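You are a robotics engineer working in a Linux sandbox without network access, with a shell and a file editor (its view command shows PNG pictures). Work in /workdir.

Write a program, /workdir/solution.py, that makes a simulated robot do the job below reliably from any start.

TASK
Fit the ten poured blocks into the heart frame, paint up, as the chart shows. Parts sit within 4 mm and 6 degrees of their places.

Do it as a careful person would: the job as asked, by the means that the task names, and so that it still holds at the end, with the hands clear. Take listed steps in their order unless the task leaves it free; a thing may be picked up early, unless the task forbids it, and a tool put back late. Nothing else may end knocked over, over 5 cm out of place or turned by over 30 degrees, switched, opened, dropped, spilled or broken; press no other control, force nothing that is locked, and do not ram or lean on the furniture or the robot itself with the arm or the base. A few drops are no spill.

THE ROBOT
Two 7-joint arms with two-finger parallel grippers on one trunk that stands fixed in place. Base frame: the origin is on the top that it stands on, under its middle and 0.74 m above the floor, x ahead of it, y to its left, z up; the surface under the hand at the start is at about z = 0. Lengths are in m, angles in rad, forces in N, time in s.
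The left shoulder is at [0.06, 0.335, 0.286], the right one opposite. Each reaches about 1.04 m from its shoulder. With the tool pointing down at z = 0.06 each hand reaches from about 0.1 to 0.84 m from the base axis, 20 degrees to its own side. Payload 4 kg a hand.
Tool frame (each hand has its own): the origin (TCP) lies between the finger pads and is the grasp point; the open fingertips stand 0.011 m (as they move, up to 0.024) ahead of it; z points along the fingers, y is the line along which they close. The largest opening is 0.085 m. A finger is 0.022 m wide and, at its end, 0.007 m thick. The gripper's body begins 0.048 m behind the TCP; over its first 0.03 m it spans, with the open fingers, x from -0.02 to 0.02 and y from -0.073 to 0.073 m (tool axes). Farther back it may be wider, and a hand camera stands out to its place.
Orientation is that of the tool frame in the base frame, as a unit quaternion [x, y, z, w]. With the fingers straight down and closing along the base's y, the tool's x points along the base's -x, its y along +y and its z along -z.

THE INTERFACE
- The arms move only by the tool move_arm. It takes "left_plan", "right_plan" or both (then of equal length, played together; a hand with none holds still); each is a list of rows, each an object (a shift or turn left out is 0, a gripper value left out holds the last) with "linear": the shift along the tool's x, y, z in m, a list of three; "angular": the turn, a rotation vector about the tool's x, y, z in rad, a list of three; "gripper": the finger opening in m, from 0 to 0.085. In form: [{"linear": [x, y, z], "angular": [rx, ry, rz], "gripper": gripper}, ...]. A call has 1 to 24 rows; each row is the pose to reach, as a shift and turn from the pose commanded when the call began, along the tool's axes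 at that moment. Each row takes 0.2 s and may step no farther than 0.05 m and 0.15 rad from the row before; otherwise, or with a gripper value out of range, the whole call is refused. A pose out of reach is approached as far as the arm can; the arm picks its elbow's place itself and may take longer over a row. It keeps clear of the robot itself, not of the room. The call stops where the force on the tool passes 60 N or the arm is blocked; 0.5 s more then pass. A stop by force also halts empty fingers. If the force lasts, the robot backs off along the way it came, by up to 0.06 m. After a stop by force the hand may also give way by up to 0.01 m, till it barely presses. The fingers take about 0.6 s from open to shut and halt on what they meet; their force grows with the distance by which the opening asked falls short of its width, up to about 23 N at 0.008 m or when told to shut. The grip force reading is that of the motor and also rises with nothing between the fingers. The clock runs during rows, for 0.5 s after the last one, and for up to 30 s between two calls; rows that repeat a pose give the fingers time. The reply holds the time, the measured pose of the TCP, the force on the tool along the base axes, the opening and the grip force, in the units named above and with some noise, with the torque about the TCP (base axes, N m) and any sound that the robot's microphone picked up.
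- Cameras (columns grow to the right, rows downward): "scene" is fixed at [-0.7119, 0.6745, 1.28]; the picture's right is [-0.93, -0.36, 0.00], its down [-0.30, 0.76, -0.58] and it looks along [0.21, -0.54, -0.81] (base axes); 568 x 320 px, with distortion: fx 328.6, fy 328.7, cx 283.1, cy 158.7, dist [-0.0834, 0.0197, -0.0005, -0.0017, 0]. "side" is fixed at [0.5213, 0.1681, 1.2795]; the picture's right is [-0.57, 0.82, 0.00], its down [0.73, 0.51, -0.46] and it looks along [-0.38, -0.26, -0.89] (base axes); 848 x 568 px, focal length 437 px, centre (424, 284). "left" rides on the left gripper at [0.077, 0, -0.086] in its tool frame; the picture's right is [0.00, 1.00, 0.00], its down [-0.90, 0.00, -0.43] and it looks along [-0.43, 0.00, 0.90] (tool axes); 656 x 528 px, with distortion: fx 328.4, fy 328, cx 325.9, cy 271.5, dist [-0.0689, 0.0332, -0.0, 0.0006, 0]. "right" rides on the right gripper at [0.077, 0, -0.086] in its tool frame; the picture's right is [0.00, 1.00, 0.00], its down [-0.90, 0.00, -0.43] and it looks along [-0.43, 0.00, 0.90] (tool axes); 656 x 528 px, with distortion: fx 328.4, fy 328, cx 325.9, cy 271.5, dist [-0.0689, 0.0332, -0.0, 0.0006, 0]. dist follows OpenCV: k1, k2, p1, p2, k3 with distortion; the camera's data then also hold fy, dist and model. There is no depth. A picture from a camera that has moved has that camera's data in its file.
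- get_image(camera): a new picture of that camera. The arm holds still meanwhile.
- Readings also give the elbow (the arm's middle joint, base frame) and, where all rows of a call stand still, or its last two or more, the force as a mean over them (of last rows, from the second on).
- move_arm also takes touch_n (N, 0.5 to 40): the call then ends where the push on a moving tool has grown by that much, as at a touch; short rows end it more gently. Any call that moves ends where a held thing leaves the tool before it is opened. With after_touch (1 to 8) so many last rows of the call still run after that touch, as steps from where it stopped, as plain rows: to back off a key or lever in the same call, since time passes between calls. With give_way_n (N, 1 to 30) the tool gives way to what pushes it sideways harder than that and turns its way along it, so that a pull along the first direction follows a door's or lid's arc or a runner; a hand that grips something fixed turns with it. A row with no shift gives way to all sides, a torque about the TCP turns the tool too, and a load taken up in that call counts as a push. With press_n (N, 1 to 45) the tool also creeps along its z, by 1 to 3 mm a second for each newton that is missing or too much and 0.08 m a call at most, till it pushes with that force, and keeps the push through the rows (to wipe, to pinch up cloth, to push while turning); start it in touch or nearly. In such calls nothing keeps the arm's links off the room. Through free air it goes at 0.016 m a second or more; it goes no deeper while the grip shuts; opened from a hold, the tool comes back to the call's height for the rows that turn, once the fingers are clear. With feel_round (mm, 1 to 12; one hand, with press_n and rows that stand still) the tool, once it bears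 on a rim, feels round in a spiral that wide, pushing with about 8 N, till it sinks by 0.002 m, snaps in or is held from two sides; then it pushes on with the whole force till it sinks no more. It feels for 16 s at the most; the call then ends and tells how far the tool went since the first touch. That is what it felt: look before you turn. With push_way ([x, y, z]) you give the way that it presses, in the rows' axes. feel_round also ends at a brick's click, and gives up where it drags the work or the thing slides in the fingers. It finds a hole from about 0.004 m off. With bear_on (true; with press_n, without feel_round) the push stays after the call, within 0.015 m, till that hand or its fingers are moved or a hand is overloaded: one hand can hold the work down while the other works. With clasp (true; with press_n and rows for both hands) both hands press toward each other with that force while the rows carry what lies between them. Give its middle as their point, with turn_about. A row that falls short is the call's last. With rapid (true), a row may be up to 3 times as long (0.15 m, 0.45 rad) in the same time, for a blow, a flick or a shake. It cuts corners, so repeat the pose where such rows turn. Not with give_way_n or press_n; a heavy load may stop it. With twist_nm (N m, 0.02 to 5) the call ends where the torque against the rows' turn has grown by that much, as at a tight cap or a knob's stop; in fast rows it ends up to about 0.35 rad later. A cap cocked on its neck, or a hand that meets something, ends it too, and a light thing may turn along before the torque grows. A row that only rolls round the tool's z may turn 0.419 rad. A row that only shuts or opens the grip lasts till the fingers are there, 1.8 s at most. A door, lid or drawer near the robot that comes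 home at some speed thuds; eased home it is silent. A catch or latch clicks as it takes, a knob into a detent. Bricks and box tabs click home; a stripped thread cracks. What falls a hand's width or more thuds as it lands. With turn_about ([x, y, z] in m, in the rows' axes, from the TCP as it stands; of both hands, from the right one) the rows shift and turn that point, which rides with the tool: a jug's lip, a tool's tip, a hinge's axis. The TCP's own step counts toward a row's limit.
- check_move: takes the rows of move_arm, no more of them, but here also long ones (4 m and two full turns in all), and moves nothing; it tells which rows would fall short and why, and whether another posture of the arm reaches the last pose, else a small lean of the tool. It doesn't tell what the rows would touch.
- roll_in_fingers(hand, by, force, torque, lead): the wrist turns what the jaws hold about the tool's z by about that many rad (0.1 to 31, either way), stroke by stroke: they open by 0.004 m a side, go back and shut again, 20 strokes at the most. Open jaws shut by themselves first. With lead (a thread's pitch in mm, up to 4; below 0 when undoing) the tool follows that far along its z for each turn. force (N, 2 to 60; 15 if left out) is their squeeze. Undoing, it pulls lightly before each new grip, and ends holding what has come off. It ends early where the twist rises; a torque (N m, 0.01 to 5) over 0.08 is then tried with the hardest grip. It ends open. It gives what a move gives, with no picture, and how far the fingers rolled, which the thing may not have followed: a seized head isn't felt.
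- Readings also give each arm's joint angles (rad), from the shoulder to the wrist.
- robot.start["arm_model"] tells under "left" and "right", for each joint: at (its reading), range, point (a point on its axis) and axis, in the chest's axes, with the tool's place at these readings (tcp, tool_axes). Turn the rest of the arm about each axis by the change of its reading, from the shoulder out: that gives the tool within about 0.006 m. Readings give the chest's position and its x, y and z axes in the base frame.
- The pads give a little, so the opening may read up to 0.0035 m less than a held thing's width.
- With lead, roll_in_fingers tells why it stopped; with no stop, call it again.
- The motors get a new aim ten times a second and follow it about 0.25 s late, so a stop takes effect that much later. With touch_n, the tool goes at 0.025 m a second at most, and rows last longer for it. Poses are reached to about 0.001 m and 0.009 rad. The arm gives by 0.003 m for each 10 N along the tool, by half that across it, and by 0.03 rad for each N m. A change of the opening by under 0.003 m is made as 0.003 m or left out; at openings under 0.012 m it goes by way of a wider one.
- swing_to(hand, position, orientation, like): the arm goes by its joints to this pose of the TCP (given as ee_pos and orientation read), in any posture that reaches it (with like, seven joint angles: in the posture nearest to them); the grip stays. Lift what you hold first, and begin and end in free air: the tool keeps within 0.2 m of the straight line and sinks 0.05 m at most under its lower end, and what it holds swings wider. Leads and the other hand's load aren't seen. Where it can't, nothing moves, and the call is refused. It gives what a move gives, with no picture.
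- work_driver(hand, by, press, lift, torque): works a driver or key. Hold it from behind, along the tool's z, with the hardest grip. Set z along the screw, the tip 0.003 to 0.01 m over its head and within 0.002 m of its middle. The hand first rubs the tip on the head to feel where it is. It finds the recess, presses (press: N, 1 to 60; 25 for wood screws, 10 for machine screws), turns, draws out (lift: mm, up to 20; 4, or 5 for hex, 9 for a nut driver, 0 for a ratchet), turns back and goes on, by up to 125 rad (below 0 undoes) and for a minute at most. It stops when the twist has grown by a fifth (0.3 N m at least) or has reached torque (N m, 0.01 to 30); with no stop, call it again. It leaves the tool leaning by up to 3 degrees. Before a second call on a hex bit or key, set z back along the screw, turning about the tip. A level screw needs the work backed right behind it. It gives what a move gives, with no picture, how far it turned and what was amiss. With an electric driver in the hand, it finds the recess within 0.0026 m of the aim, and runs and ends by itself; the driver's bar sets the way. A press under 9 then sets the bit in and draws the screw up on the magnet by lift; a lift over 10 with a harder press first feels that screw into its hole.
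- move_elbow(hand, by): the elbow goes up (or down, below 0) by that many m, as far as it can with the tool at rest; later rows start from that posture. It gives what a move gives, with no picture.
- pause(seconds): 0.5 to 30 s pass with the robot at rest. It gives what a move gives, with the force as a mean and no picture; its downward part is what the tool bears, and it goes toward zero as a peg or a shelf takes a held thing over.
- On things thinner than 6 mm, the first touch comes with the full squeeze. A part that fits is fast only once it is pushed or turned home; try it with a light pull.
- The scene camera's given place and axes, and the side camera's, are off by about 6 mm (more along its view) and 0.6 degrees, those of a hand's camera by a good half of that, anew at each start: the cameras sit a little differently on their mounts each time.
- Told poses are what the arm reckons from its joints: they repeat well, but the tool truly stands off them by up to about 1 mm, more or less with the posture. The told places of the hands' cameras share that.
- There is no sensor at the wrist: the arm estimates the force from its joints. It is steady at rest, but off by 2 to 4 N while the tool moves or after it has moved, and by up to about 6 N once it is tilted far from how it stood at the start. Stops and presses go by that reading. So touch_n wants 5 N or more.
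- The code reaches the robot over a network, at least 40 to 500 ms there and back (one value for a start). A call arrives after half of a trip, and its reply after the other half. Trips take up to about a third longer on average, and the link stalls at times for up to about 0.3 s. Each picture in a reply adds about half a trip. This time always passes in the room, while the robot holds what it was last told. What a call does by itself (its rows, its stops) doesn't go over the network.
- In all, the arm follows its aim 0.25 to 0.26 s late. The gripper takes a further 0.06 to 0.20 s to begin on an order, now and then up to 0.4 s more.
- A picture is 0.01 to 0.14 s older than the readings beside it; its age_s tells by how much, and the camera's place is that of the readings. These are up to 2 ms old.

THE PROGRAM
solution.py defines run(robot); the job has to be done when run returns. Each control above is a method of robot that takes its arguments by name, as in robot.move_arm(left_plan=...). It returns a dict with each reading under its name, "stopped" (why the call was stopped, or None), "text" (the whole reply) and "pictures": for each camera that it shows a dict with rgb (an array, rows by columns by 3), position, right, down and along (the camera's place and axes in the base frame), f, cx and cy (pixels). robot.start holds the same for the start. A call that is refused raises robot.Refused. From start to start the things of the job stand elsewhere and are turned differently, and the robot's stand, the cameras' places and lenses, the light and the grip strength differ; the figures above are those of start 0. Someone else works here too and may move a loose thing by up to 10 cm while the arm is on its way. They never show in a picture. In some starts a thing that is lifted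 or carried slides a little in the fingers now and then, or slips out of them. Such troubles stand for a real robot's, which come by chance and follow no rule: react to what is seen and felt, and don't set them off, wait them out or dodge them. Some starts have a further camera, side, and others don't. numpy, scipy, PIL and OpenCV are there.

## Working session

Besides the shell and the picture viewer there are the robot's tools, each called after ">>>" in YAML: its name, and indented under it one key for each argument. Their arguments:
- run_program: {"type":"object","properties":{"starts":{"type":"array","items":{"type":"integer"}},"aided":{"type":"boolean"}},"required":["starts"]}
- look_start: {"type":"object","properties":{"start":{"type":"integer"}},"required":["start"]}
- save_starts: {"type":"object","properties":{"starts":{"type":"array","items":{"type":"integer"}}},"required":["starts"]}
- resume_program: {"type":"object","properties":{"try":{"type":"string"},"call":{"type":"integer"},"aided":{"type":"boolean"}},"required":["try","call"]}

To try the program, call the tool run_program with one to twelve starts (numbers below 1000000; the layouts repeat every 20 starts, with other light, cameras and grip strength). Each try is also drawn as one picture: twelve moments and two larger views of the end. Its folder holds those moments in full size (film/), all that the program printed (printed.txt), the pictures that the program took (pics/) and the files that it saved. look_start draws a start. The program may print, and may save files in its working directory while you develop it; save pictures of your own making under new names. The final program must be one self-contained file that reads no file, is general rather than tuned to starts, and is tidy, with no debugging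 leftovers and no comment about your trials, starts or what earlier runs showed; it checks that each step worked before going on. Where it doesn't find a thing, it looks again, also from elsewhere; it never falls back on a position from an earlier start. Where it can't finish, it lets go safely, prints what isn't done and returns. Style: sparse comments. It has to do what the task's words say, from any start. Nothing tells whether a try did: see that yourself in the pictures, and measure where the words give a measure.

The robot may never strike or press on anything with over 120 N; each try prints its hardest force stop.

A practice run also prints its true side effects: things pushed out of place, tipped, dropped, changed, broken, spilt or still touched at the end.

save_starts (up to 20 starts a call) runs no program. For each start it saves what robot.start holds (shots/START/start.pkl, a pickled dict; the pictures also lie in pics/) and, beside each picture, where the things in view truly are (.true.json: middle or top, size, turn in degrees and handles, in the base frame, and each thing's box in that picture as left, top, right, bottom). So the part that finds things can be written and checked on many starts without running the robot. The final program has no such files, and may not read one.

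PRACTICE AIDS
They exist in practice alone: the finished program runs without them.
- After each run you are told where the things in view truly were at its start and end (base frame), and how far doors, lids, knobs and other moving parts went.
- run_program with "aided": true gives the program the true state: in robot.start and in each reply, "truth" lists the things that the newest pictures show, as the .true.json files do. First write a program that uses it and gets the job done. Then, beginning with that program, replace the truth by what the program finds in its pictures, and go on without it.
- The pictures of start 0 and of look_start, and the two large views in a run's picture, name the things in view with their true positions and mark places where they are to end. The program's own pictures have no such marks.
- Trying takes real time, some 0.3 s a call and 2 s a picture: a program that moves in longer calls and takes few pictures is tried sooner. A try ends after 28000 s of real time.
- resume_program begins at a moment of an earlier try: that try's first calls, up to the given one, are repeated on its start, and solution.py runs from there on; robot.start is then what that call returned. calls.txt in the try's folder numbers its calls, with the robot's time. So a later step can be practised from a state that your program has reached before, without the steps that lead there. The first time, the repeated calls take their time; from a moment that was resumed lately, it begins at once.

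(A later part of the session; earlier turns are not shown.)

```bash
cd /workdir && sed -n 420,900p solution.py
```

```text
        for _ in range(rounds):
            pixels = view.project(apply(T, points))
            rgb = view.sample(pixels)
            glare = cv2.dilate(rgb.min(2), halo) > 225 if hues_only else rgb.min(2) > 244
            used = inner & (view.sample(pixels, mask) > 0) & ~glare
            seen = used.sum() / inner.sum()
            if seen < 0.25 or apply(inv(T), view.pose[:3, 3])[2] < 0.02:
                return Fit(prior, 0.0, seen, sigma)
            m = used.astype(np.float32)
            wanted = soften(block.paint[level], m, np.hypot(smooth, pixel / cell))
            got = soften(rgb, m, np.hypot(smooth, 0.5 * MM / cell))
            both = np.dstack([wanted, got])
            wanted, got = np.split(both - soften(both, m, 4 * smooth), 2, 2)
            if hues_only:
                wanted, got = (colours - colours.mean(2, keepdims=True) for colours in (wanted, got))
            sums = soften(np.dstack([(wanted * wanted).sum(2), (got * got).sum(2)]), m, 5 * MM / cell)
            mean = sums[used].mean(0) + 1e-3
            gain = np.sqrt((sums[..., 1] + 0.2 * mean[1]) / (sums[..., 0] + 0.2 * mean[0]))
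            got = got / gain[..., None]
            score = (wanted * got)[used].sum() / (norm(wanted[used]) * norm(got[used]) + 1e-6)
            slope = np.stack(np.gradient(wanted, cell, axis=(1, 0)), -1)[used]
            misfit = (wanted - got)[used]
            energy = soften(((wanted - got) ** 2).sum(2, keepdims=True), m, 2 * smooth)[used][:, 0]
            noise = np.sqrt(energy.mean()) + 0.5
            weight = np.repeat(1 / (1 + energy / (2 * noise) ** 2), 3) / (noise * 6 * smooth) ** 2
            J = (slope @ plane_motion(view, T, points[used])).reshape(-1, 6)
            T, step, spread = step_toward(T, prior, sigma, J, misfit.ravel(), weight)
            if np.abs(step * [1, 1, 1, 0.04, 0.04, 0.04]).max() < 0.06 * cell * smooth:
                break
        if score < 0.4:
            break
    return Fit(T, float(score), seen, spread)


def fit_paint(view, block, prior, sigma, mask, start=None):
    """Fits a block's top by its paint; where glare or shade spoils the match, by its hues alone."""
    match = partial(match_paint, view, block, prior, sigma, mask, prior if start is None else start)
    fit = match(False)
    if fit.score > 0.88 or fit.seen < 0.25:
        return fit
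    by_hues = match(True)
    return by_hues if by_hues.score > max(fit.score, 0.72) else fit


class PaintSearch:
    """Finds blocks round a spot by trying each one's paint at all turns and shifts."""
    CELL, HALF, SHIFT, TURNS = 2 * MM, 29, 12, 48

    def __init__(self, blocks):
        span = np.arange(-self.HALF, self.HALF + 1) * self.CELL
        self.yaws = np.arange(self.TURNS) * 2 * np.pi / self.TURNS
        self.masks, self.paints = {}, {}
        for block in blocks:
            cells = np.array([apply(pose(yaw=-yaw), grid(span, span))[..., :2] for yaw in self.yaws])
            cells = ((cells - block.grids[0][0, 0]) / Block.CELLS[0]).astype(np.float32).reshape(self.TURNS, -1, 2)
            inner = (block.depths[0] > 1.5 * MM).astype(np.float32)
            mask = (cv2.remap(inner, cells, None, cv2.INTER_LINEAR) > 0.9).astype(np.float32)
            paint = cv2.remap(soften(block.paint[0], inner, 2.0), cells, None, cv2.INTER_LINEAR) * mask[..., None]
            paint -= mask[..., None] * paint.sum(1, keepdims=True) / mask.sum(1)[:, None, None]
            paint = np.moveaxis(paint, 2, 1).reshape(self.TURNS, -1)
            self.masks[block], self.paints[block] = mask, paint / norm(paint, axis=1, keepdims=True)

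    def guesses(self, view, spot, blocks, count=2):
        """The best (score, block, pose) of each block whose top is level with the spot."""
        span = np.arange(-2 * (self.HALF + self.SHIFT), 2 * (self.HALF + self.SHIFT) + 2) * self.CELL / 2
        patch = view.sample(view.project(apply(pose(spot), grid(span, span))))
        patch = cv2.GaussianBlur(patch, (0, 0), 1.6)[::2, ::2]
        side, shifts = 2 * self.HALF + 1, 2 * self.SHIFT + 1
        windows = sliding_window_view(patch, (side, side), (0, 1)).reshape(shifts ** 2, 3, -1)
        squares = (windows ** 2).sum(1)
        found = []
        for block in blocks:
            mask = self.masks[block]
            sums = (windows.reshape(-1, side ** 2) @ mask.T).reshape(shifts ** 2, 3, -1)
            energy = squares @ mask.T - (sums ** 2).sum(1) / mask.sum(1) + 100 * mask.sum(1)
            match = windows.reshape(shifts ** 2, -1) @ self.paints[block].T / np.sqrt(energy)
            for _ in range(count):
                at, turn = np.unravel_index(match.argmax(), match.shape)
                shift = (np.array([at % shifts, at // shifts]) - self.SHIFT) * self.CELL
                found.append((match[at, turn], block, pose(spot + np.r_[shift, 0], self.yaws[turn])))
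                match[:, np.abs(wrap(self.yaws - self.yaws[turn])) < 0.5] = -1
        return found


def frame_edges():
    heart, outward = along(OPENING, 4 * MM, 4 * MM)
    border, inward = along(FRAME_OUTLINE, 4 * MM, 12 * MM)
    return np.vstack([heart, border]), np.vstack([outward, -inward])


def fit_frame(view, prior, mask, loose, rough=False):
    """Fits the frame's top; loose scales the leeway in height and tilt, rough searches farther."""
    sigma = np.array([0.01, 0.01, 0.7 * MM * loose, 0.003 * loose, 0.003 * loose, 0.1])
    reaches = np.array([12, 9, 6, 3, 1.5, 1] if rough else [5, 2.5, 1, 0.8]) * MM
    return fit_edges(view, levelled(prior, FRAME_TOP), sigma, *frame_edges(), mask, reaches, 0.03)


def search_frame(view, free, solids, loose):
    """Looks for a pale, colourless plate with a coloured heart in it, and with these solids on it."""
    cell = 4 * MM
    xs, ys = np.arange(-0.05, 0.75, cell), np.arange(-0.7, 0.7, cell)
    pixels = view.project(apply(pose((0, 0, FRAME_TOP)), grid(xs, ys)))
    rgb = view.sample(pixels, cv2.GaussianBlur(view.rgb, (0, 0), 1.0))
    seen = view.sample(pixels, free) > 0
    if seen.sum() < 2000:
        return []
    warmth = (rgb[..., 0] - rgb[..., 2]) / (rgb.sum(2) + 20)
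    table = np.median(warmth[seen])
    pale = (np.clip((table - warmth) / 0.04, -1, 1) * seen * (rgb.sum(2) > 120)).astype(np.float32)
    span = np.arange(-38, 39) * cell
    heart, plate = outside(OPENING, grid(span, span)) < 0, outside(FRAME_OUTLINE, grid(span, span))
    shape = np.where(heart, -1.0, np.where(plate < 0, 1.0, -0.7 * (plate < 0.02))).astype(np.float32)
    guesses = []
    for degrees in range(0, 360, 4):
        template = cv2.warpAffine(shape, cv2.getRotationMatrix2D((38, 38), -degrees, 1), shape.shape)
        _, best, _, (i, j) = cv2.minMaxLoc(cv2.matchTemplate(pale, template, cv2.TM_CCORR))
        guesses.append((best, pose((xs[i + 38], ys[j + 38], FRAME_TOP), np.radians(degrees))))
    guesses.sort(key=lambda guess: -guess[0])
    fits = [fit_frame(view, T, view.hide(free, [apply(T, solid) for solid in solids]), loose, True)
            for _, T in guesses[:6]]
    return [fit for fit in fits if fit.score > 0.7 and fit.seen > 0.35]


def chart_pose(x, y, yaw):
    return pose((x, y, CHART_HEART_Z), yaw - np.pi / 2, 0, CHART_SLOPE)


def search_chart(view):
    """Looks for a large red heart on a leaning card that faces the robot."""
    red = cv2.GaussianBlur(view.redness(), (0, 0), 2) - 0.3
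    red[view.free == 0] = 0
    cells = grid(*[np.arange(-0.12, 0.121, 0.012)] * 2).reshape(-1, 2)
    distance = outside(heart_outline(WALL_GAP), cells)
    near = (distance > -0.03) & (distance < 0.02)
    cells, sign = cells[near] * CHART_SCALE, np.where(distance[near] < 0, 1.0, -1.5)

    def best_of(xs, ys, yaws):
        places = at_z(grid(xs, ys).reshape(-1, 2), 0)
        scores = np.array([view.sample(view.project(places[:, None] + apply(chart_pose(0, 0, yaw), cells)), red) @ sign
                           for yaw in yaws])
        turn, at = np.unravel_index(scores.argmax(), scores.shape)
        return places[at, 0], places[at, 1], yaws[turn], scores.max()

    x, y, yaw, _ = best_of(np.arange(0.3, 0.9, 0.012), np.arange(-0.55, 0.55, 0.012), np.linspace(-0.2, 0.2, 3))
    fine = np.linspace(-1, 1, 21)
    x, y, yaw, score = best_of(x + 0.02 * fine, y + 0.02 * fine, yaw + 0.15 * fine)
    return score / np.abs(sign).sum(), chart_pose(x, y, yaw)


def fit_chart(view, prior, blocks):
    """Fits first the drawn heart's outline, then all its cuts."""
    sigma = np.array([0.02, 0.02, 0.02, 0.1, 0.1, 0.1])
    points, normals = along(heart_outline(WALL_GAP + CHART_LINE), 2 * MM, 3 * MM)
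    rough = fit_edges(view, prior, sigma, points * CHART_SCALE, normals, view.free,
                      np.array([12, 9, 6, 3, 1.5]) * MM, 0.08)
    drawn = [(b.home[:2, 3], *along(b.outline, 2 * MM, 3 * MM)) for b in blocks]
    points = np.vstack([(home + p - n * CHART_LINE) * CHART_SCALE for home, p, n in drawn])
    normals = np.vstack([n for _, _, n in drawn])
    fine = fit_edges(view, rough.pose, sigma, points, normals, view.free, [0.8 * MM] * 2, 0.08)
    return rough._replace(pose=fine.pose)


def read_paint(view, chart, blocks):
    for block in blocks:
        block.paint = [view.sample(view.project(apply(chart, (points + block.home[:2, 3]) * CHART_SCALE)))
                       for points in block.grids]


WOOD = 0.9
TONES = np.array([0, WOOD, 1.7, 2.5])


def tone(rgb, cast=0.0):
    """About 0 for grey things and the table, 1 for bare wood and 2.5 for red paint."""
    return np.log1p(np.maximum(warm_share(rgb) - cast, 0) / 0.04)


def alike(a, b):
    return np.exp(-((a - b) / (0.45 + 0.15 * b)) ** 2)


def skin(block, step):
    """Points all over a block, with their normals and tones."""
    cap = within(block.outline, step)
    sides, outward = wall(block.outline, block.height, step)
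    points = np.vstack([at_z(cap, 0), at_z(cap, -block.height), sides])
    normals = np.vstack([np.repeat([[0, 0, 1], [0, 0, -1]], len(cap), 0), outward])
    inner = (block.depths[0] > 1.2 * MM).astype(np.float32)
    paint = tone(soften(block.paint[0], inner, 1.0))
    i, j = np.round((points[:, :2] - 1.5 * MM * normals[:, :2] - block.grids[0][0, 0]) / Block.CELLS[0]).astype(int).T
    painted = paint[np.clip(j, 0, len(paint) - 1), np.clip(i, 0, paint.shape[1] - 1)]
    return points, normals, np.where(points[:, 2] > -DRIP, painted, WOOD)


def creases(block, step):
    """Points on a block's edges, with the normals of the two faces that meet there and the edges' directions."""
    rim, outward = (at_z(part, 0) for part in along(block.outline, step))
    up = np.tile([0, 0, 1.0], (len(rim), 1))
    ahead = np.cross(up, outward)
    parts = [(rim - up * depth, outward, other, ahead)
             for depth, other in ((0, up), (DRIP, outward), (block.height, -up))]
    ways = np.roll(block.outline, -1, 0) - block.outline
    normals = at_z(ways[:, ::-1] * [1, -1] / norm(ways, axis=1)[:, None], 0)
    sharp = (normals * np.roll(normals, 1, 0)).sum(1) < 0.95
    parts += [(at_z(block.outline[sharp], -z), normals[sharp], np.roll(normals, 1, 0)[sharp], up[:sharp.sum()])
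              for z in np.arange(step / 2, block.height, step)]
    return [np.vstack(column) for column in zip(*parts)]


class SolidSearch:
    """Finds how a block lies, whichever way up, by its tones and edges in pictures from all round.

    Each picture is laid flat on one level plane, and compared with the known things drawn on it too.
    """
    CELL, SIZE, LEVEL, WAYS = 1 * MM, 300, 0.035, 6
    # Rounds of the search: poses kept, copies of each, blur in cells, spacing of points in mm, tries.
    ROUNDS = ((3000, 1, 5, 7, 7), (900, 1, 3.5, 5, 10), (250, 1, 2.2, 4, 16), (40, 2, 1.3, 3, 24),
              (6, 4, 0.9, 2, 30), (1, 24, 0.6, 2, 25))

    def __init__(self, views, spot, points, tones):
        self.spot, self.corner = spot, spot[:2] - self.SIZE * self.CELL / 2
        self.eyes, self.zenith = [view.pose[:3, 3] for view in views], np.r_[spot[:2], 1e3]
        self.ground = self.draw(self.zenith, points, tones)[0]
        cells = self.corner + grid(*[np.arange(self.SIZE) * self.CELL] * 2)
        self.heights, self.gains, self.news = [], [], []
        for view, eye in zip(views, self.eyes):
            pixels = view.project(apply(pose((0, 0, self.LEVEL)), cells))
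            rgb = view.sample(pixels, cv2.GaussianBlur(view.rgb, (0, 0), 0.7))
            free = view.sample(pixels, view.free) > 0
            seen = tone(rgb, view.cast())
            height, known = self.draw(eye, points, tones)
            explained = alike(seen, known)
            dy, dx = np.gradient(np.log(rgb + 25), axis=(0, 1))
            angles = (np.arange(self.WAYS) + 0.5) * np.pi / self.WAYS
            edges = [np.tanh(norm(dy * np.cos(a) - dx * np.sin(a), axis=2) / 0.12) for a in angles]
            edges = [e - cv2.GaussianBlur(e, (0, 0), 4) for e in edges]
            self.gains.append(np.float32([alike(seen, t) - explained for t in TONES] + edges) * free)
            self.heights.append(np.where(free, height, 1).ravel())
            self.news.append(np.float32((1 - explained) * (seen > 0.4) * free))

    def index(self, eye, points):
        scale = (eye[2] - self.LEVEL) / np.maximum(eye[2] - points[..., 2:], 0.01)
        xy = eye[:2] + (points[..., :2] - eye[:2]) * scale
        cell = np.clip(((xy - self.corner) / self.CELL + 0.5).astype(np.int32), 0, self.SIZE - 1)
        return cell[..., 1] * self.SIZE + cell[..., 0]

    def draw(self, eye, points, tones):
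        """The height and the tone of the known things, as seen from the eye."""
        order = np.argsort(points[:, 2])
        image = np.zeros((self.SIZE ** 2, 2), np.float32)
        image[self.index(eye, points[order])] = np.c_[points[:, 2], tones][order]
        return image.T.reshape(2, self.SIZE, self.SIZE)

    def starts(self, rng, count):
        """Places at which all the pictures show something unknown."""
        places = np.vstack([at_z(self.spot[:2] + grid(*[np.arange(-0.1, 0.101, 0.005)] * 2).reshape(-1, 2), z)
                            for z in np.arange(0.01, 0.09, 0.006)])
        news = [np.where(height[cells] < 1, cv2.GaussianBlur(new, (0, 0), 6).ravel()[cells], 0.2) + 0.02
                for eye, new, height in zip(self.eyes, self.news, self.heights) for cells in [self.index(eye, places)]]
        odds = np.exp(5 * np.log(news).mean(0)) * (places[:, 2] > self.ground.ravel()[self.index(self.zenith, places)])
        return rng.choice(places, count, p=odds / odds.sum()) + rng.normal(0, 0.005, (count, 3))

    def merits(self, model, gains, turns, places):
        """For each pose: the area explained, the edge length met, the area sunk in things, the mean edge strength."""
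        (points, normals, tones), (rims, lefts, rights, ways), step = model
        R = np.float32(turns.as_matrix().transpose(0, 2, 1))
        at, rim_at, ways = points @ R + np.float32(places[:, None]), rims @ R + np.float32(places[:, None]), ways @ R
        kinds = np.abs(tones[:, None] - TONES).argmin(1) * self.SIZE ** 2
        area = length = in_view = 0
        for eye, gain, height in zip(self.eyes, gains, self.heights):
            toward = np.einsum("nij,nj->ni", R, eye - places) / (eye[2] - places[:, 2:])
            cells = self.index(np.float32(eye), at)
            weight = np.maximum(toward @ normals.T, 0) * (at[..., 2] > height[cells] - 3 * MM)
            area += (weight * gain[kinds + cells]).sum(1)
            cells = self.index(np.float32(eye), rim_at)
            flat = ways[..., :2] + ways[..., 2:] * ((places[:, :2] - eye[:2]) / (eye[2] - places[:, 2:]))[:, None]
            way = (np.arctan2(flat[..., 1], flat[..., 0]) * self.WAYS / np.pi + self.WAYS).astype(int) % self.WAYS
            facing = np.maximum(toward @ lefts.T, toward @ rights.T) > 0.08
            weight = facing * (rim_at[..., 2] > height[cells] - 3 * MM) * np.hypot(flat[..., 0], flat[..., 1])
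            length += (weight * gain[(len(TONES) + way) * self.SIZE ** 2 + cells]).sum(1)
            in_view += weight.sum(1)
        ground = cv2.erode(self.ground, np.ones((4, 4))).ravel()[self.index(self.zenith, at)]
        sunk = np.clip((ground - at[..., 2]) / (4 * MM) - 0.25, 0, 1).sum(1)
        count = len(self.eyes)
        return np.array([area * step ** 2 / count, length * step / count, sunk * step ** 2, length / (in_view + 40)])

    def fit(self, block):
        """Climbs from many random poses; gives the best one's mean edge strength, and that pose."""
        rng = np.random.default_rng(0)
        count = self.ROUNDS[0][0]
        turns, places, score = Rotation.from_quat(rng.normal(size=(count, 4))), self.starts(rng, count), np.zeros(count)
        for count, copies, blur, step, tries in self.ROUNDS:
            kept = np.repeat(np.argsort(-score)[:count], copies)
            turns, places = turns[kept], places[kept]
            surface, edges = ([np.float32(part) for part in parts(block, step * MM)] for parts in (skin, creases))
            surface[0] -= block.centre
            edges[0] -= block.centre
            model = surface, edges, step
            gains = [np.ravel([cv2.GaussianBlur(layer, (0, 0), blur) for layer in gain]) for gain in self.gains]
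            weights = np.array([1, 12 * blur ** 0.6, -0.7, 0])
            score = weights @ self.merits(model, gains, turns, places)
            for _ in range(tries):
                size = blur * rng.uniform(0.2, 1.3, (len(kept), 1))
                new_turns = Rotation.from_rotvec(rng.normal(0, 0.045, places.shape) * size) * turns
                new_places = places + rng.normal(0, 0.9 * MM, places.shape) * size
                new = weights @ self.merits(model, gains, new_turns, new_places)
                better = (new > score)[:, None]
                turns = Rotation.from_quat(np.where(better, new_turns.as_quat(), turns.as_quat()))
                places, score = np.where(better, new_places, places), np.maximum(new, score)
        best = score.argmax()
        T = from_twist(np.r_[places[best], turns[best].as_rotvec()]) @ pose(-block.centre)
        return self.merits(model, gains, turns, places)[3, best], T


# A stance is the tool's x, y, z, its yaw (unwound), its lean about the line of closing and its roll.
DOWN = np.diag([-1.0, 1.0, -1.0, 1.0])
UPPER_ARM, FOREARM, WRIST = 0.421, 0.314, 0.31
REACH = 0.25, 0.72


class Setback(Exception):
    """A step did not work; it may be tried again."""


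def tool_at(stance):
    return pose(stance[:3], *stance[3:]) @ DOWN


def stance_of(tool):
    return np.r_[tool[:3, 3], Rotation.from_matrix((tool @ DOWN)[:3, :3]).as_euler("ZYX")]


def shifted(stance, shift):
    return stance + np.r_[shift, 0, 0, 0]


def raised(stance, dz):
    return shifted(stance, (0, 0, dz))


def backed(stance, distance):
    """The stance drawn upward along the faces of the pads."""
    across = tool_at(stance)[:3, 1]
    way = [0, 0, 1] - across * across[2]
    return shifted(stance, way * distance / norm(way))


def apart(a, b):
    return max(np.abs(a - b)[:3].max(), 0.1 * np.abs(a - b)[3:].max())


def stance_for(T, held):
    """The stance that brings a thing, held at that pose in the tool, to the pose T."""
    stance = stance_of(T @ inv(held))
    if abs(stance[5]) < 0.03:
        stance[5] = 0
    return shifted(stance, T[:3, 3] - (tool_at(stance) @ held)[:3, 3])


def in_steps(stances, step, turn):
    steps = []
    for a, b in zip(stances, stances[1:]):
        count = int(max(norm((b - a)[:3]) / step, norm((b - a)[3:]) / turn) + 0.999)
        steps.extend(np.linspace(a, b, max(count, 1) + 1)[1:])
    return steps


class Arm:
    def __init__(self, robot, name):
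        self.robot, self.name, self.side = robot, name, 1 if name == "left" else -1
        joints = np.array(robot.start["arm_model"][name]["point"]) + robot.start["chest position"]
        self.shoulder = np.r_[joints[0, :2], joints[1, 2]]
        self.read(robot.start)
        picture = robot.start["pictures"][name]
        camera = pose(picture["position"])
        camera[:3, :3] = Rotation.from_matrix(np.c_[picture["right"], picture["down"], picture["along"]]).as_matrix()
        self.mount = self.told_mount = inv(self.tool) @ camera
        self.calibrated = self.stuck = False

    def read(self, reply, near=None):
        """Takes in a reply; the yaw is unwound like that of a near stance, or else by the last joint."""
        self.tool = pose(reply[self.name + "_ee_pos"])
        self.tool[:3, :3] = Rotation.from_quat(reply[self.name + "_orientation"]).as_matrix()
        self.opening = reply[self.name + "_grip_width"]
        self.joints = reply[self.name + "_joint angles"]
        self.stance = self.unwound(stance_of(self.tool), self.joints[6] if near is None else self.winding(near))

    def wrist(self, stance):
        return apply(tool_at(stance), [0, 0, -WRIST]) - self.shoulder

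    def winding(self, stance):
        """The angle that the last joint takes, roughly."""
        x, y, _ = self.wrist(stance)
        return np.pi - self.side * (stance[3] - np.arctan2(y, x))

    def posture(self, stance):
        """The joint angles for a stance, with the elbow on top and the forearm rolled least."""
        x, y, z = wrist = self.wrist(stance)
        elbow = np.arccos(np.clip((wrist @ wrist - UPPER_ARM ** 2 - FOREARM ** 2) / (2 * UPPER_ARM * FOREARM), -1, 1))
        lift = np.arctan2(np.hypot(x, y), z) - np.arctan2(FOREARM * np.sin(elbow), UPPER_ARM + FOREARM * np.cos(elbow))
        hand = pose(yaw=np.arctan2(y, x), pitch=lift + elbow).T @ tool_at(stance)
        sign, rough = np.copysign(1, hand[0, 2]), self.winding(stance)
        roll = np.arctan2(sign * hand[1, 2], sign * hand[0, 2])
        twist = np.pi + self.side * np.arctan2(sign * hand[2, 1], -sign * hand[2, 0])
        bend = sign * np.arccos(np.clip(hand[2, 2], -1, 1))
        swing = -self.side * np.arctan2(y, x)
        return np.array([swing, lift, 0, elbow, self.side * roll, bend, rough + wrap(twist - rough)])

    def unwound(self, stance, winding=0.0):
        turns = np.round((self.winding(stance) - winding) / (2 * np.pi))
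        return stance + [0, 0, 0, self.side * 2 * np.pi * turns, 0, 0]

    def onward(self, stance):
        """The stance, wound as the arm now is."""
        return self.unwound(stance, self.winding(self.stance))

    def upright(self, point, winding):
        """A stance with the fingers straight down, as near to the point as the arm reaches."""
        way = point[:2] - self.shoulder[:2]
        rise = point[2] + WRIST - self.shoulder[2]
        radius = np.clip(norm(way), REACH[0] + 0.02, np.sqrt((REACH[1] - 0.03) ** 2 - rise ** 2))
        yaw = np.arctan2(way[1], way[0]) + self.side * (np.pi - winding)
        return np.r_[self.shoulder[:2] + way * radius / norm(way), point[2], yaw, 0, 0]

    def spare_reach(self, stance):
        return min(norm(self.wrist(stance)) - REACH[0], REACH[1] - norm(self.wrist(stance)))

    def strain(self, stance):
        """How awkward a stance is; infinite where it is out of reach."""
        spare = self.spare_reach(stance)
        if spare < 0:
            return np.inf
        way, (*_, roll, bend, twist) = self.wrist(stance)[:2], self.posture(stance)
        past_mast = norm(self.shoulder[:2] + way * np.clip(-self.shoulder[:2] @ way / (way @ way), 0, 1))
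        past_other_arm = norm(self.shoulder[:2] * [0, 2] + way)
        excess = [0.05 - spare, 0.14 - past_mast, 0.2 - past_other_arm,
                  0.2 - np.sin(bend) * np.cos(roll), abs(bend) - 1.85, abs(twist) - 2.6]
        return np.maximum(excess, 0) @ [20, 60, 30, 4, 5, 5]

    def arc(self, start, goal, bulge):
        """Stances round the shoulder from one stance to another."""
        ends = [stance[:2] - self.shoulder[:2] for stance in (start, goal)]
        t = np.linspace(0, 1, 7)
        radius = np.interp(t, [0, 1], [norm(end) for end in ends]) + bulge * np.sin(np.pi * t)
        angle = np.interp(t, [0, 1], [np.arctan2(end[1], end[0]) for end in ends])
        stances = np.linspace(start, goal, len(t))
        stances[:, :2] = self.shoulder[:2] + radius[:, None] * np.c_[np.cos(angle), np.sin(angle)]
        return stances

    def rows(self, stances, **extra):
        rows, last = [], np.zeros(3)
        for stance in stances:
            twist = to_twist(inv(self.tool) @ tool_at(stance))
            axis = twist[3:] / (norm(twist[3:]) + 1e-12)
            last = twist[3:] + axis * 2 * np.pi * np.round((last - twist[3:]) @ axis / (2 * np.pi))
            rows.append(dict(linear=twist[:3].tolist(), angular=last.tolist(), **extra))
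        return {self.name + "_plan": rows}

    def reaches(self, stances):
        picked = [stances[int(k)] for k in np.linspace(0, len(stances) - 1, min(len(stances), 24)).round()]
        try:
            return "fall short" not in self.robot.check_move(**self.rows(picked))["text"]
        except self.robot.Refused:
            return False

    def follow(self, stances, step=0.04, opening=None, **guards):
        """Moves through the stances; tells whether the arm got there without being stopped."""
        extra = {} if opening is None else {"gripper": float(opening)}
        turn, faults = min(0.125, 8 * step), 0
        while len(stances) and faults < 3:
            steps = in_steps([self.stance, *stances], step, turn)
            try:
                reply = self.robot.move_arm(**self.rows(steps[:23], **extra), **guards)
            except self.robot.Refused:
                turn, faults = 0.6 * turn, faults + 1
                continue
            now, stances = steps[:23], steps[23:]
            self.read(reply, now[len(now) // 2])
            if reply["stopped"]:
                return False
            if apart(self.stance, now[-1]) > 0.008:
```

```bash
cd /workdir && sed -n 900,1400p solution.py
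```

```text
            if apart(self.stance, now[-1]) > 0.008:
                reached = np.argmin([apart(self.stance, stance) for stance in now])
                faults += 1 if apart(self.stance, now[reached]) < 0.02 else 3
                stances = now[reached:] + stances
        self.stuck |= faults >= 3
        return faults < 3

    def straighten(self):
        """Brings the arm back to its usual posture, if its elbow has sunk or its wrist has turned over."""
        if abs(self.joints[2]) > 0.9:
            with suppress(self.robot.Refused):
                self.read(self.robot.move_elbow(hand=self.name, by=0.3), self.stance)
        if not (self.stuck or abs(self.joints[2]) > 1.4 or np.sin(self.joints[5]) * np.cos(self.joints[4]) < -0.2
                or self.joints[5] < -0.3):
            return
        self.follow([raised(self.stance, max(0.33 - self.stance[2], 0))])
        for spot in (self.stance[:2], (0.3, 0.3 * self.side)):
            goal = self.upright(np.r_[spot, 0.36], 0)
            turn = Rotation.from_matrix(tool_at(goal)[:3, :3]).as_quat()
            with suppress(self.robot.Refused):
                self.read(self.robot.swing_to(hand=self.name, position=goal[:3].tolist(), orientation=turn.tolist(),
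                                              like=self.posture(goal).tolist()))
                self.stuck = False
                return

    def grip(self, opening):
        self.read(self.robot.move_arm(**{self.name + "_plan": [{"gripper": float(opening)}] * 2}), self.stance)

    def view(self):
        picture = self.robot.get_image(camera=self.name)["pictures"][self.name]
        return View(picture, self.mount, self.tool, self.opening)


def fit_mount(told, sightings):
    """The camera's pose on the tool, from pairs of the tool's pose and the frame's pose in the camera."""
    corners = FRAME_OUTLINE * 0.7
    first = sightings[0][0] @ told @ sightings[0][1]

    def misfit(v):
        frame = apply(pose((v[6], v[7], FRAME_TOP), v[8]), corners)
        mount = told @ from_twist(v[:6])
        errors = [(apply(tool @ mount @ seen, corners) - frame) / [1, 1, 2] for tool, seen in sightings]
        return np.r_[np.ravel(errors), v[:3] * 0.15, v[3:6] * 0.08] / MM

    best = least_squares(misfit, np.r_[np.zeros(6), first[:2, 3], yaw_of(first)], x_scale=0.01)
    return told @ from_twist(best.x[:6]), np.sqrt((best.fun[:-6] ** 2).mean()) * MM


TOLERANCE = 3.5 * MM, np.radians(5)
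WORK_RADIUS = 0.53  # farther from the frame, things belong to other work
# How far a block's pose may stray from the one expected: three shifts and three turns.
FLAT = np.array([0.005, 0.005, 0.0001, 0.002, 0.002, 0.1])
LEVEL = np.array([0.005, 0.005, 0.0004, 0.004, 0.004, 0.1])
ANY_TILT = np.array([0.01, 0.01, 0.01, 0.15, 0.15, 0.2])
GRIPPED = np.array([0.001, 0.003, 0.0001, 0.002, 0.002, 0.02])
SLID = np.array([0.001, 0.002, 0.004, 0.15, 0.005, 0.02])


def post(x, y, radius, height):
    angles = np.arange(16) * np.pi / 8
    ring = [x, y] + radius * np.c_[np.cos(angles), np.sin(angles)]
    return np.vstack([at_z(ring, z) for z in np.arange(height, 0, -0.015)] + [[x, y, height]])


def frame_surface(step):
    """Points on the frame's pale top, and on its bare wood."""
    plate = within(FRAME_OUTLINE, step)
    hollow = outside(OPENING, plate) < 0
    top = at_z(np.vstack([plate[~hollow], along(OPENING, step / 2)[0]]), 0)
    walls = wall(OPENING, RECESS, step)[0], wall(FRAME_OUTLINE, FRAME_TOP, step)[0]
    return top, np.vstack([at_z(plate[hollow], -RECESS), *walls])


class Scene:
    """Where the things are, as far as the pictures have shown."""
    FRAME_SHELL = np.vstack(frame_surface(6 * MM))

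    def __init__(self, shoulders):
        self.blocks = [Block(*piece) for piece in PIECES]
        self.frame = self.chart = self.search = self.held = None
        self.frame_seen = False
        self.measured = set()
        self.strangers = []
        self.fixed = self.stands = np.vstack([post(0, 0, 0.05, 0.13)] + [post(x, y, 0.05, z) for x, y, z in shoulders])

    def set_chart(self, chart):
        self.chart = chart
        card = apply(chart, grid(*[np.linspace(*span, 24) for span in CHART_CARD]).reshape(-1, 2))
        back = apply(pose(yaw=yaw_of(chart)), [0, 1, 0])
        depth = CHART_DEPTH - (card @ back - (card @ back).min())
        behind = card + back * depth[:, None] * (1 - card[:, 2:] / card[:, 2].max())
        self.chart_shell = np.vstack([card, behind, (card + behind) / 2])
        self.fixed = np.vstack([self.stands, self.chart_shell])

    def standing(self, but=None):
        return [b for b in self.blocks if b.pose is not None and b is not but and b is not self.held]

    def in_frame(self, but=None):
        return [b for b in self.standing(but) if self.on_frame(b.pose[:3, 3])]

    def on_frame(self, point):
        return self.frame is not None and (np.abs(apply(inv(self.frame), point)[:2]) < FRAME_HALF).all()

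    def lose(self, block):
        if block.pose is not None:
            block.pose, block.last_seen = None, apply(block.pose, block.centre)

    def level(self, block):
        """Whether the block stands paint up, on the table or in the recess."""
        return block.pose is not None and self.resting(block, block.pose) is not block.pose

    def placed(self, block):
        if not self.level(block) or block is self.held:
            return False
        off = inv(self.frame @ block.home) @ block.pose
        middle = (block.outline.min(0) + block.outline.max(0)) / 2
        shift = apply(off, middle)[:2] - middle
        return norm(shift) < TOLERANCE[0] and abs(yaw_of(off)) < TOLERANCE[1]

    def obstacles(self, but=None):
        points = [self.fixed] + [apply(b.pose, b.shell) for b in self.standing(but)]
        points += [post(*spot[:2], 0.035, spot[2] + 0.015) for spot in self.strangers]
        return np.vstack(points + ([] if self.frame is None else [apply(self.frame, self.FRAME_SHELL)]))

    def mask(self, view, block=None):
        """Where the picture is not hidden by the hand or by blocks that reach higher than this one."""
        level = FRAME_TOP if block is None else block.pose[2, 3] + 3 * MM
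        others = [b for b in self.blocks if b.pose is not None and b is not block and b.pose[2, 3] > level]
        solids = [b.corners(b.pose, min(b.height, b.pose[2, 3] - level + 3 * MM)) for b in others]
        solids += [b.corners(b.pose) for b in self.standing(block) if not self.level(b)]
        return view.hide(view.free, solids)

    def observe(self, view, calibrated):
        self.measured = set()
        self.track_frame(view, calibrated)
        for block in self.standing() if calibrated else []:
            self.track_block(view, block)
        known = self.standing()
        if self.search is not None:
            self.find_blocks(view)
        for block in self.standing() if calibrated else []:
            if block not in known:
                self.track_block(view, block)

    def track_frame(self, view, calibrated):
        """Refines the frame's pose by a close view; only a clear view can show that it stands elsewhere."""
        loose = 1.0 if calibrated else 6.0
        fits, self.frame_seen = [], False
        if self.frame is not None:
            fits.append(fit_frame(view, self.frame, self.mask(view), loose, not calibrated))
            if fits[0].seen < 0.2:
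                return
        if not fits or fits[0].score < 0.72:
            solids = [b.corners(inv(self.frame) @ b.pose, b.height - RECESS) for b in self.in_frame()]
            free = view.hide(view.free, [self.held.corners(self.held.pose)] if self.held else [])
            fits += search_frame(view, free, solids, loose)
        fit = best_fit(fits)
        if fit is None or fit.score < 0.6 or fit.spread[:2].max() > 1.5 * MM * loose:
            return
        close = (fit.spread[:2].max() < 0.42 * MM and norm((view.tool - fit.pose)[:2, 3]) < 0.13
                 and view.pixel_size(fit.pose) < 1 * MM)
        clear = fit.score > 0.7 and fit.seen > 0.35
        jump = 1 if self.frame is None else np.abs(apply(fit.pose, OPENING) - apply(self.frame, OPENING))[:, :2].max()
        if not calibrated or close and (clear or jump < 2.5 * MM) or clear and jump > 6 * MM:
            for block in self.in_frame():
                block.pose = fit.pose @ inv(self.frame) @ block.pose
            self.frame, self.frame_seen = fit.pose, True

    def resting(self, block, T):
        """The pose with its height and tilt set right, if the block stands on the table or in the recess."""
        if self.on_frame(T[:3, 3]):
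            level = self.frame @ levelled(inv(self.frame) @ T, block.height - RECESS)
        else:
            level = levelled(T, block.height)
        return level if tilt_of(T) < 0.4 and np.abs(apply(inv(level) @ T, block.outline)[:, 2]).max() < 5.5 * MM else T

    def track_block(self, view, block):
        framed = self.on_frame(block.pose[:3, 3])
        near = view.pixel_size(block.pose) < 0.9 * MM
        if tilt_of(block.pose) > 0.6 or framed and not (self.frame_seen and near):
            return
        mask = self.mask(view, block)
        fit = fit_paint(view, block, self.resting(block, block.pose), FLAT if framed else LEVEL, mask)
        if near and fit.score < 0.96 and fit.seen > 0.7:
            free = fit_paint(view, block, block.pose, ANY_TILT, mask)
            if free.score > fit.score + 0.04 and self.resting(block, free.pose) is free.pose:
                fit = free
        if fit.score > 0.8 and fit.seen > 0.5:
            block.pose = fit.pose
            if near:
                self.measured.add(block)
        elif fit.score < 0.55 and fit.seen > 0.8 and near:
            maybe_covered = framed and (self.held or any(b.pose is None for b in self.blocks))
            if not maybe_covered:
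                self.lose(block)

    def unknown_spots(self, view, bare=False):
        """The places of the painted things in the picture that are not known; with bare, of the wooden ones."""
        solids = [b.corners(b.pose) for b in self.blocks if b.pose is not None] + [self.chart_shell]
        if bare:
            solids.append(apply(self.frame, self.FRAME_SHELL))
            found = tone(cv2.GaussianBlur(view.rgb, (0, 0), 1.5), view.cast()) > 0.6
        else:
            found = view.redness() > 0.5
        found = cv2.morphologyEx(found * view.hide(view.free, solids, 9), cv2.MORPH_OPEN, np.ones((2 + 5 * bare,) * 2))
        size = max(int(0.012 * view.f[0] / view.pose[2, 3]), 3)
        disc = cv2.getStructuringElement(cv2.MORPH_ELLIPSE, (size, size))
        count, labels = cv2.connectedComponents(cv2.dilate(found, disc))
        spots = []
        for label in range(1, count):
            pixels = np.argwhere((labels == label) & (found > 0))[:, ::-1]
            points = view.on_level(pixels, MEDIUM)
            spot = (points.min(0) + points.max(0)) / 2
            area = len(pixels) * (view.pixel_size(pose(spot)) / MM) ** 2
            if (600 < area < 7000 if bare else area > 120) and -0.045 < spot[0] < 0.72 and abs(spot[1]) < 0.72:
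                spots.append(spot)
        return spots

    def find_blocks(self, view):
        for spot in self.unknown_spots(view):
            missing = [b for b in self.blocks if b.pose is None]
            if missing:
                self.identify(view, view.project(spot), missing)
        missing = [b for b in self.blocks if b.pose is None]
        spots = self.unknown_spots(view) if missing else []
        if any(b.last_seen is not None for b in missing):
            spots += [s for s in self.unknown_spots(view, True) if all(norm(s - spot) > 0.05 for spot in spots)]
        unseen = [s for s in self.strangers
                  if not view.sample(view.project(post(*s[:2], 0.02, s[2])[None]), view.free).all()]
        known = [b.pose[:3, 3] for b in self.standing()] + spots
        self.strangers = spots + [s for s in unseen if missing and all(norm((s - k)[:2]) > 0.04 for k in known)]

    def identify(self, view, pixel, missing):
        floor = FRAME_TOP - RECESS / 2 if self.on_frame(view.on_level(pixel, MEDIUM + FRAME_TOP)) else 0
        guesses = []
        for height in {b.height for b in missing}:
            spot = view.on_level(pixel, floor + height)
            guesses += self.search.guesses(view, spot, [b for b in missing if b.height == height])
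        guesses.sort(key=lambda guess: -guess[0])
        sigma = ANY_TILT if floor else LEVEL * 4
        fits = [(fit_paint(view, block, T, sigma, view.free), block) for _, block, T in guesses[:5]]
        fit, block = max(fits, key=lambda pair: pair[0].score * (pair[0].seen > 0.7))
        T = self.resting(block, fit.pose)
        # A face that is seen aslant also matches with the mirrored tilt, which sinks the block in its support.
        if fit.score > 0.88 and fit.seen > 0.7 and block.corners(T)[:, 2].min() > floor - RECESS:
            block.pose = T

    def surfaces(self, spot):
        """Close-set points on the known things round a spot, and their tones."""
        top, wood = (apply(self.frame, points) for points in frame_surface(0.7 * MM))
        parts = [(top, np.zeros(len(top))), (wood, np.full(len(wood), WOOD))]
        for block in self.standing():
            if norm((block.pose[:3, 3] - spot)[:2]) < 0.25:
                points, _, tones = skin(block, 0.7 * MM)
                parts.append((apply(block.pose, points), tones))
        return [np.concatenate(column) for column in zip(*parts)]

    def find_fallen(self, views, spot, wanted):
        """Fits the missing blocks, whichever way up, to what is unknown round the spot."""
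        while wanted.pose is None:
            search = SolidSearch(views, spot, *self.surfaces(spot))
            missing = [wanted] + [b for b in self.blocks if b.pose is None and b is not wanted][:2]
            score, T, block = max(((*search.fit(b), b) for b in missing), key=lambda fit: fit[0])
            if score < 0.13:
                return
            block.pose = self.resting(block, T)
            self.strangers = [s for s in self.strangers if norm((s - apply(T, block.centre))[:2]) > 0.06]

    def gaps(self, block, offsets):
        """The least gap round a block that is set into the frame at these offsets from its place."""
        places = block.home[:2, 3] + offsets[:, None]
        gaps = [-outside(OPENING, block.rim + places), outside(block.outline, OPENING - places)]
        for other in self.in_frame(block):
            outline = apply(inv(self.frame) @ other.pose, other.outline)[:, :2]
            if outside(outline, block.rim + block.home[:2, 3]).min() < 0.015:
                gaps += [outside(outline, block.rim + places), outside(block.outline, outline - places)]
        return np.hstack(gaps).min(1)

    def best_offset(self, block, span, merit):
        best = np.zeros(2)
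        for step, count in ((span / 6, 6), (span / 24, 4)):
            offsets = best + grid(*[np.arange(-count, count + 1) * step] * 2).reshape(-1, 2)
            gaps = self.gaps(block, offsets)
            k = merit(offsets, gaps).argmax()
            best = offsets[k]
        return best, gaps[k]

    def entry(self, block):
        """The offset at which a block has most room to go in, and that room."""
        def merit(offsets, gaps):
            return np.minimum(gaps, 3 * MM) - 0.08 * norm(offsets, axis=1)

        return self.best_offset(block, 6 * MM, merit)

    def seat(self, block):
        """The offset at which a block leaves most room for those still to come."""
        later = [b for b in self.blocks if b.strip == block.strip and b is not block and not self.placed(b)]
        away = np.sign(sum(np.sign(block.home[1, 3] - b.home[1, 3]) for b in later))
        push = np.array([np.sign(block.strip), 0.6 * away])

        def merit(offsets, gaps):
            distance = norm(offsets, axis=1)
            return (offsets @ push - 0.15 * distance + 6 * np.minimum(gaps - 0.15 * MM, 0)
                    - 3 * np.maximum(distance - 2.3 * MM, 0))

        return self.best_offset(block, 3 * MM, merit)[0]


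GRIP_DEPTH, SPARE, HOVER = 9 * MM, 21 * MM, 45 * MM
LEANS = (0, 0.25, -0.25, 0.45, -0.45, 0.65, -0.65, 0.85, -0.85)
DEPTHS = np.array([13, 9, 5.5, 3]) * MM
LOOKOUTS = np.array([(0.33, -0.12), (0.33, 0.15), (0.42, 0.42), (0.14, 0.6), (0.14, 0.08), (0.14, -0.08), (0.42, -0.42),
                     (0.14, -0.6)])
Grasp = namedtuple("Grasp", "cost arm flip stance width opening held")
# A block's pose as it is let go, the one in which it comes to rest, and the fingers' opening for that.
Landing = namedtuple("Landing", "risk release rest opening")


def hand_height(stance, opening):
    """How far the hand's lowest point is above the table."""
    up = tool_at(stance)[2, :3]
    return stance[2] + (np.vstack([finger_boxes(opening), BODY_BOXES]) * up).min(1).sum(1).min()


def hand_gap(stance, opening, points):
    """The least gap between the hand and these points or the table."""
    local = apply(inv(tool_at(stance)), points)
    near = local[(norm(local[:, :2], axis=1) < 0.14) & (local[:, 2] < 0.06)]
    return min(box_gap(np.vstack([finger_boxes(opening), BODY_BOXES]), near), hand_height(stance, opening))


def load_gap(block, T, points):
    """The least gap between a carried block's box and these points."""
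    box = np.array([[[*block.outline.min(0), -block.height], [*block.outline.max(0), 0]]])
    local = apply(inv(T), points)
    return box_gap(box, local[norm(local, axis=1) < 0.12])


def landing_on(face, block, held, width):
    """How to let a held block go so that it settles on this face, tipping over if need be."""
    normal = block.normals[face]
    axis = np.cross(normal, held[2, :3])
    axis /= norm(axis) + 1e-12
    tilts = list(itertools.takewhile(lambda t: block.face_toward(turned(normal, axis, t)) == face,
                                     np.arange(0, 1.5, 0.04)))
    options = []
    for tilt in tilts:
        down = turned(normal, axis, tilt)
        slant = np.arccos(np.clip(down @ held[2, :3], -1, 1))
        if slant > 1.13:
            continue
        T = block.set_on(down)
        tool, corners = T @ inv(held), block.corners(T)
        opening = width + (8 * MM if abs(tool[2, 1]) > 0.15 else SPARE)
        drop = max(2 * MM - hand_height(stance_of(tool), opening), 0)
        margin = tilts[-1] - tilt - drop / 0.02
        if margin > 0.08 and drop < 7 * MM:
            pivot = pose(corners[corners[:, 2].argmin()])
            rest = pivot @ from_twist(np.r_[0, 0, 0, T[:3, :3] @ axis * tilt]) @ inv(pivot) @ T
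            risk = 3 * tilt + 25 * max(0.3 - margin, 0) + 6 * max(slant - 0.8, 0) + 200 * drop
            # A block that stands on a corner and falls onto a finger tends to roll off the wrong way.
            support = (corners[corners[:, 2] < 1.5 * MM] - apply(T, block.centre)) @ T[:3, :3] @ axis
            on_corner = min(support.max(), -support.min()) < 0 or np.ptp(support) < 0.012
            risk += 9 * (on_corner and tilt * norm(np.cross(axis, held[1, :3])) > 0.3)
            options.append(Landing(risk, lifted(T, drop), lifted(rest, -block.corners(rest)[:, 2].min()), opening))
            if tilt == 0 and drop == 0 and slant < 0.8:
                break
    return min(options, key=lambda landing: landing.risk, default=None)


class Job:
    def __init__(self, robot):
        self.arms = [Arm(robot, "left"), Arm(robot, "right")]
        self.scene = Scene([arm.shoulder for arm in self.arms])
        self.arm = None
        self.held, self.held_seen, self.width = None, False, WIDTH

    # Moving and looking

    def route(self, arm, start, goal, opening, load=None):
        """Stances that lead clear of all things from start to goal; load is (block, its pose in the tool)."""
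        points = self.scene.obstacles(load and load[0])
        lowest = min(start[2], goal[2])
        for rise, bulge in sorted(itertools.product((0, 0.015, 0.03, 0.06, 0.12, 0.2, 0.28), (0, -0.07, 0.07, -0.14)),
                                  key=lambda way: 3 * way[0] + abs(way[1])):
            arc = arm.arc(start, goal, bulge)
            arc[:, 2] = np.maximum(arc[:, 2], lowest + rise)
            if any(arm.spare_reach(stance) < 0 for stance in arc[1:-1]) and (bulge or rise):
                continue
            way = [start, *arc, goal]
            if all(hand_gap(stance, opening, points) > 0.012
                   and (not load or load_gap(load[0], tool_at(stance) @ load[1], points) > 0.005)
                   for stance in in_steps(list(arc), 0.02, 0.2)):
                return [s for s, before in zip(way[1:], way) if norm(s - before) > 1e-6] or [goal]
        return None

    def way_to(self, arm, goal, opening=0.0):
        load = (self.scene.held, self.held) if self.scene.held and arm is self.arm else None
        return self.route(arm, arm.stance, goal, max(arm.opening, opening), load)

    def travel(self, arm, goal, opening=None):
        way = self.way_to(arm, goal, opening or 0)
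        if way is None:
            raise Setback("there is no clear way")
        if not arm.follow(way, 0.03 if self.scene.held else 0.045, opening):
            raise Setback("the move was cut short")

    def park(self, arm):
        spot = arm.upright(np.array([0.24, 0.56 * arm.side, 0.36]), 0)
        if norm(arm.stance[:3] - spot[:3]) > 0.03:
            arm.straighten()
            self.travel(arm, arm.upright(spot[:3], np.clip(arm.winding(arm.stance), -2, 2)))

    def use(self, arm):
        for other in self.arms:
            if other is not arm:
                self.park(other)
        self.arm = arm
        if not self.scene.held:
            arm.straighten()

    def look(self, arm):
        view = arm.view()
        if self.scene.held and arm is self.arm:
            self.measure_held(view)
        self.scene.observe(view, arm.calibrated)
        return view

    def arms_for(self, point):
        """The two arms, the one that gets to the point with more ease first."""
        def unease(arm):
            stance = arm.upright(point, 0)
            return norm(stance[:3] - point) + 0.05 * arm.strain(stance) - 0.04 * (arm is self.arm)

        return sorted(self.arms, key=unease)

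    def look_at(self, point, height, winding=None, arm=None, aside=0.0):
        """Takes a picture from above the point; aside moves the camera outward, for a slanting view."""
        point = np.r_[point[:2], height]
        arm = arm or self.arms_for(point)[0]
        self.use(arm)
        winding = np.clip(arm.winding(arm.stance), -2.2, 2.2) if winding is None else winding
        points = self.scene.obstacles(self.scene.held)
        outwards = (aside, 0) if aside else (0,)
        for rise, turn, outward in itertools.product((0, 0.06, 0.14, 0.24), (0, 0.7, -0.7), outwards):
            wound = np.clip(winding + turn, -2.5, 2.5)
            stance = arm.upright(point + [0, 0, rise] + outward * tool_at(arm.upright(point, wound))[:3, 0], wound)
            way = hand_gap(stance, arm.opening, points) > 0.025 and self.way_to(arm, stance)
            if way and arm.reaches(way):
                self.travel(arm, stance)
                return self.look(arm)
        raise Setback("the arm cannot get there to look")

    # Finding the things

    def survey(self):
        """Reads the chart, then finds the frame and the blocks in pictures from high up."""
        views = []
        for arm in self.arms:
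            for x, lean in ((0.34, -0.5), (0.28, 0.2)):
                stance = arm.unwound(np.array([x, 0.245 * arm.side, 0.4, 0.15 * arm.side, lean, 0]))
                arm.follow([raised(arm.stance, max(0.33 - arm.stance[2], 0)), stance], 0.045, 0.085)
                views.append(arm.view())
        self.read_chart(views)
        self.scene.search = PaintSearch(self.scene.blocks)
        for view in views:
            self.scene.observe(view, False)

    def read_chart(self, views):
        scene = self.scene
        for attempt in range(6):
            score, chart = max((search_chart(view) for view in views), key=lambda found: found[0])
            arm = self.arms[int(chart[1, 3] < 0) ^ (attempt // 2 % 2)]
            self.use(arm)
            if score > 0.15:
                scene.set_chart(chart)
                yaw = yaw_of(chart) + np.pi / 2
                spot = apply(pose(chart[:3, 3], yaw), [-0.065, 0, 0.165 + 0.02 * (attempt % 2)])
                self.travel(arm, arm.unwound(np.r_[spot, yaw, -0.55, 0]))
            else:
                stance = np.array([0.3, 0.3 * arm.side * (attempt % 2), 0.42, 0.3 * arm.side, -0.6, 0])
                arm.follow([arm.unwound(stance)])
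            views = [arm.view()]
            fit = best_fit(fit_chart(views[0], T, scene.blocks) for T in (chart, search_chart(views[0])[1]))
            if fit.score > 0.8 and fit.seen > 0.93:
                scene.set_chart(fit.pose)
                read_paint(views[0], fit.pose, scene.blocks)
                return
        raise Setback("the chart could not be read")

    def find_frame(self, arm=None):
        """Looks where the frame was last, and then, with an empty hand, over the whole table."""
        scene = self.scene
        looks = [] if scene.frame is None else [(scene.frame[:3, 3], height, None, arm) for height in (0.19, 0.3)]
        for look in looks + ([] if scene.held else [(spot, 0.3, 0.0) for spot in LOOKOUTS]):
            with suppress(Setback):
                self.look_at(*look)
                if scene.frame_seen:
                    return
        raise Setback("the frame is not to be seen")
```

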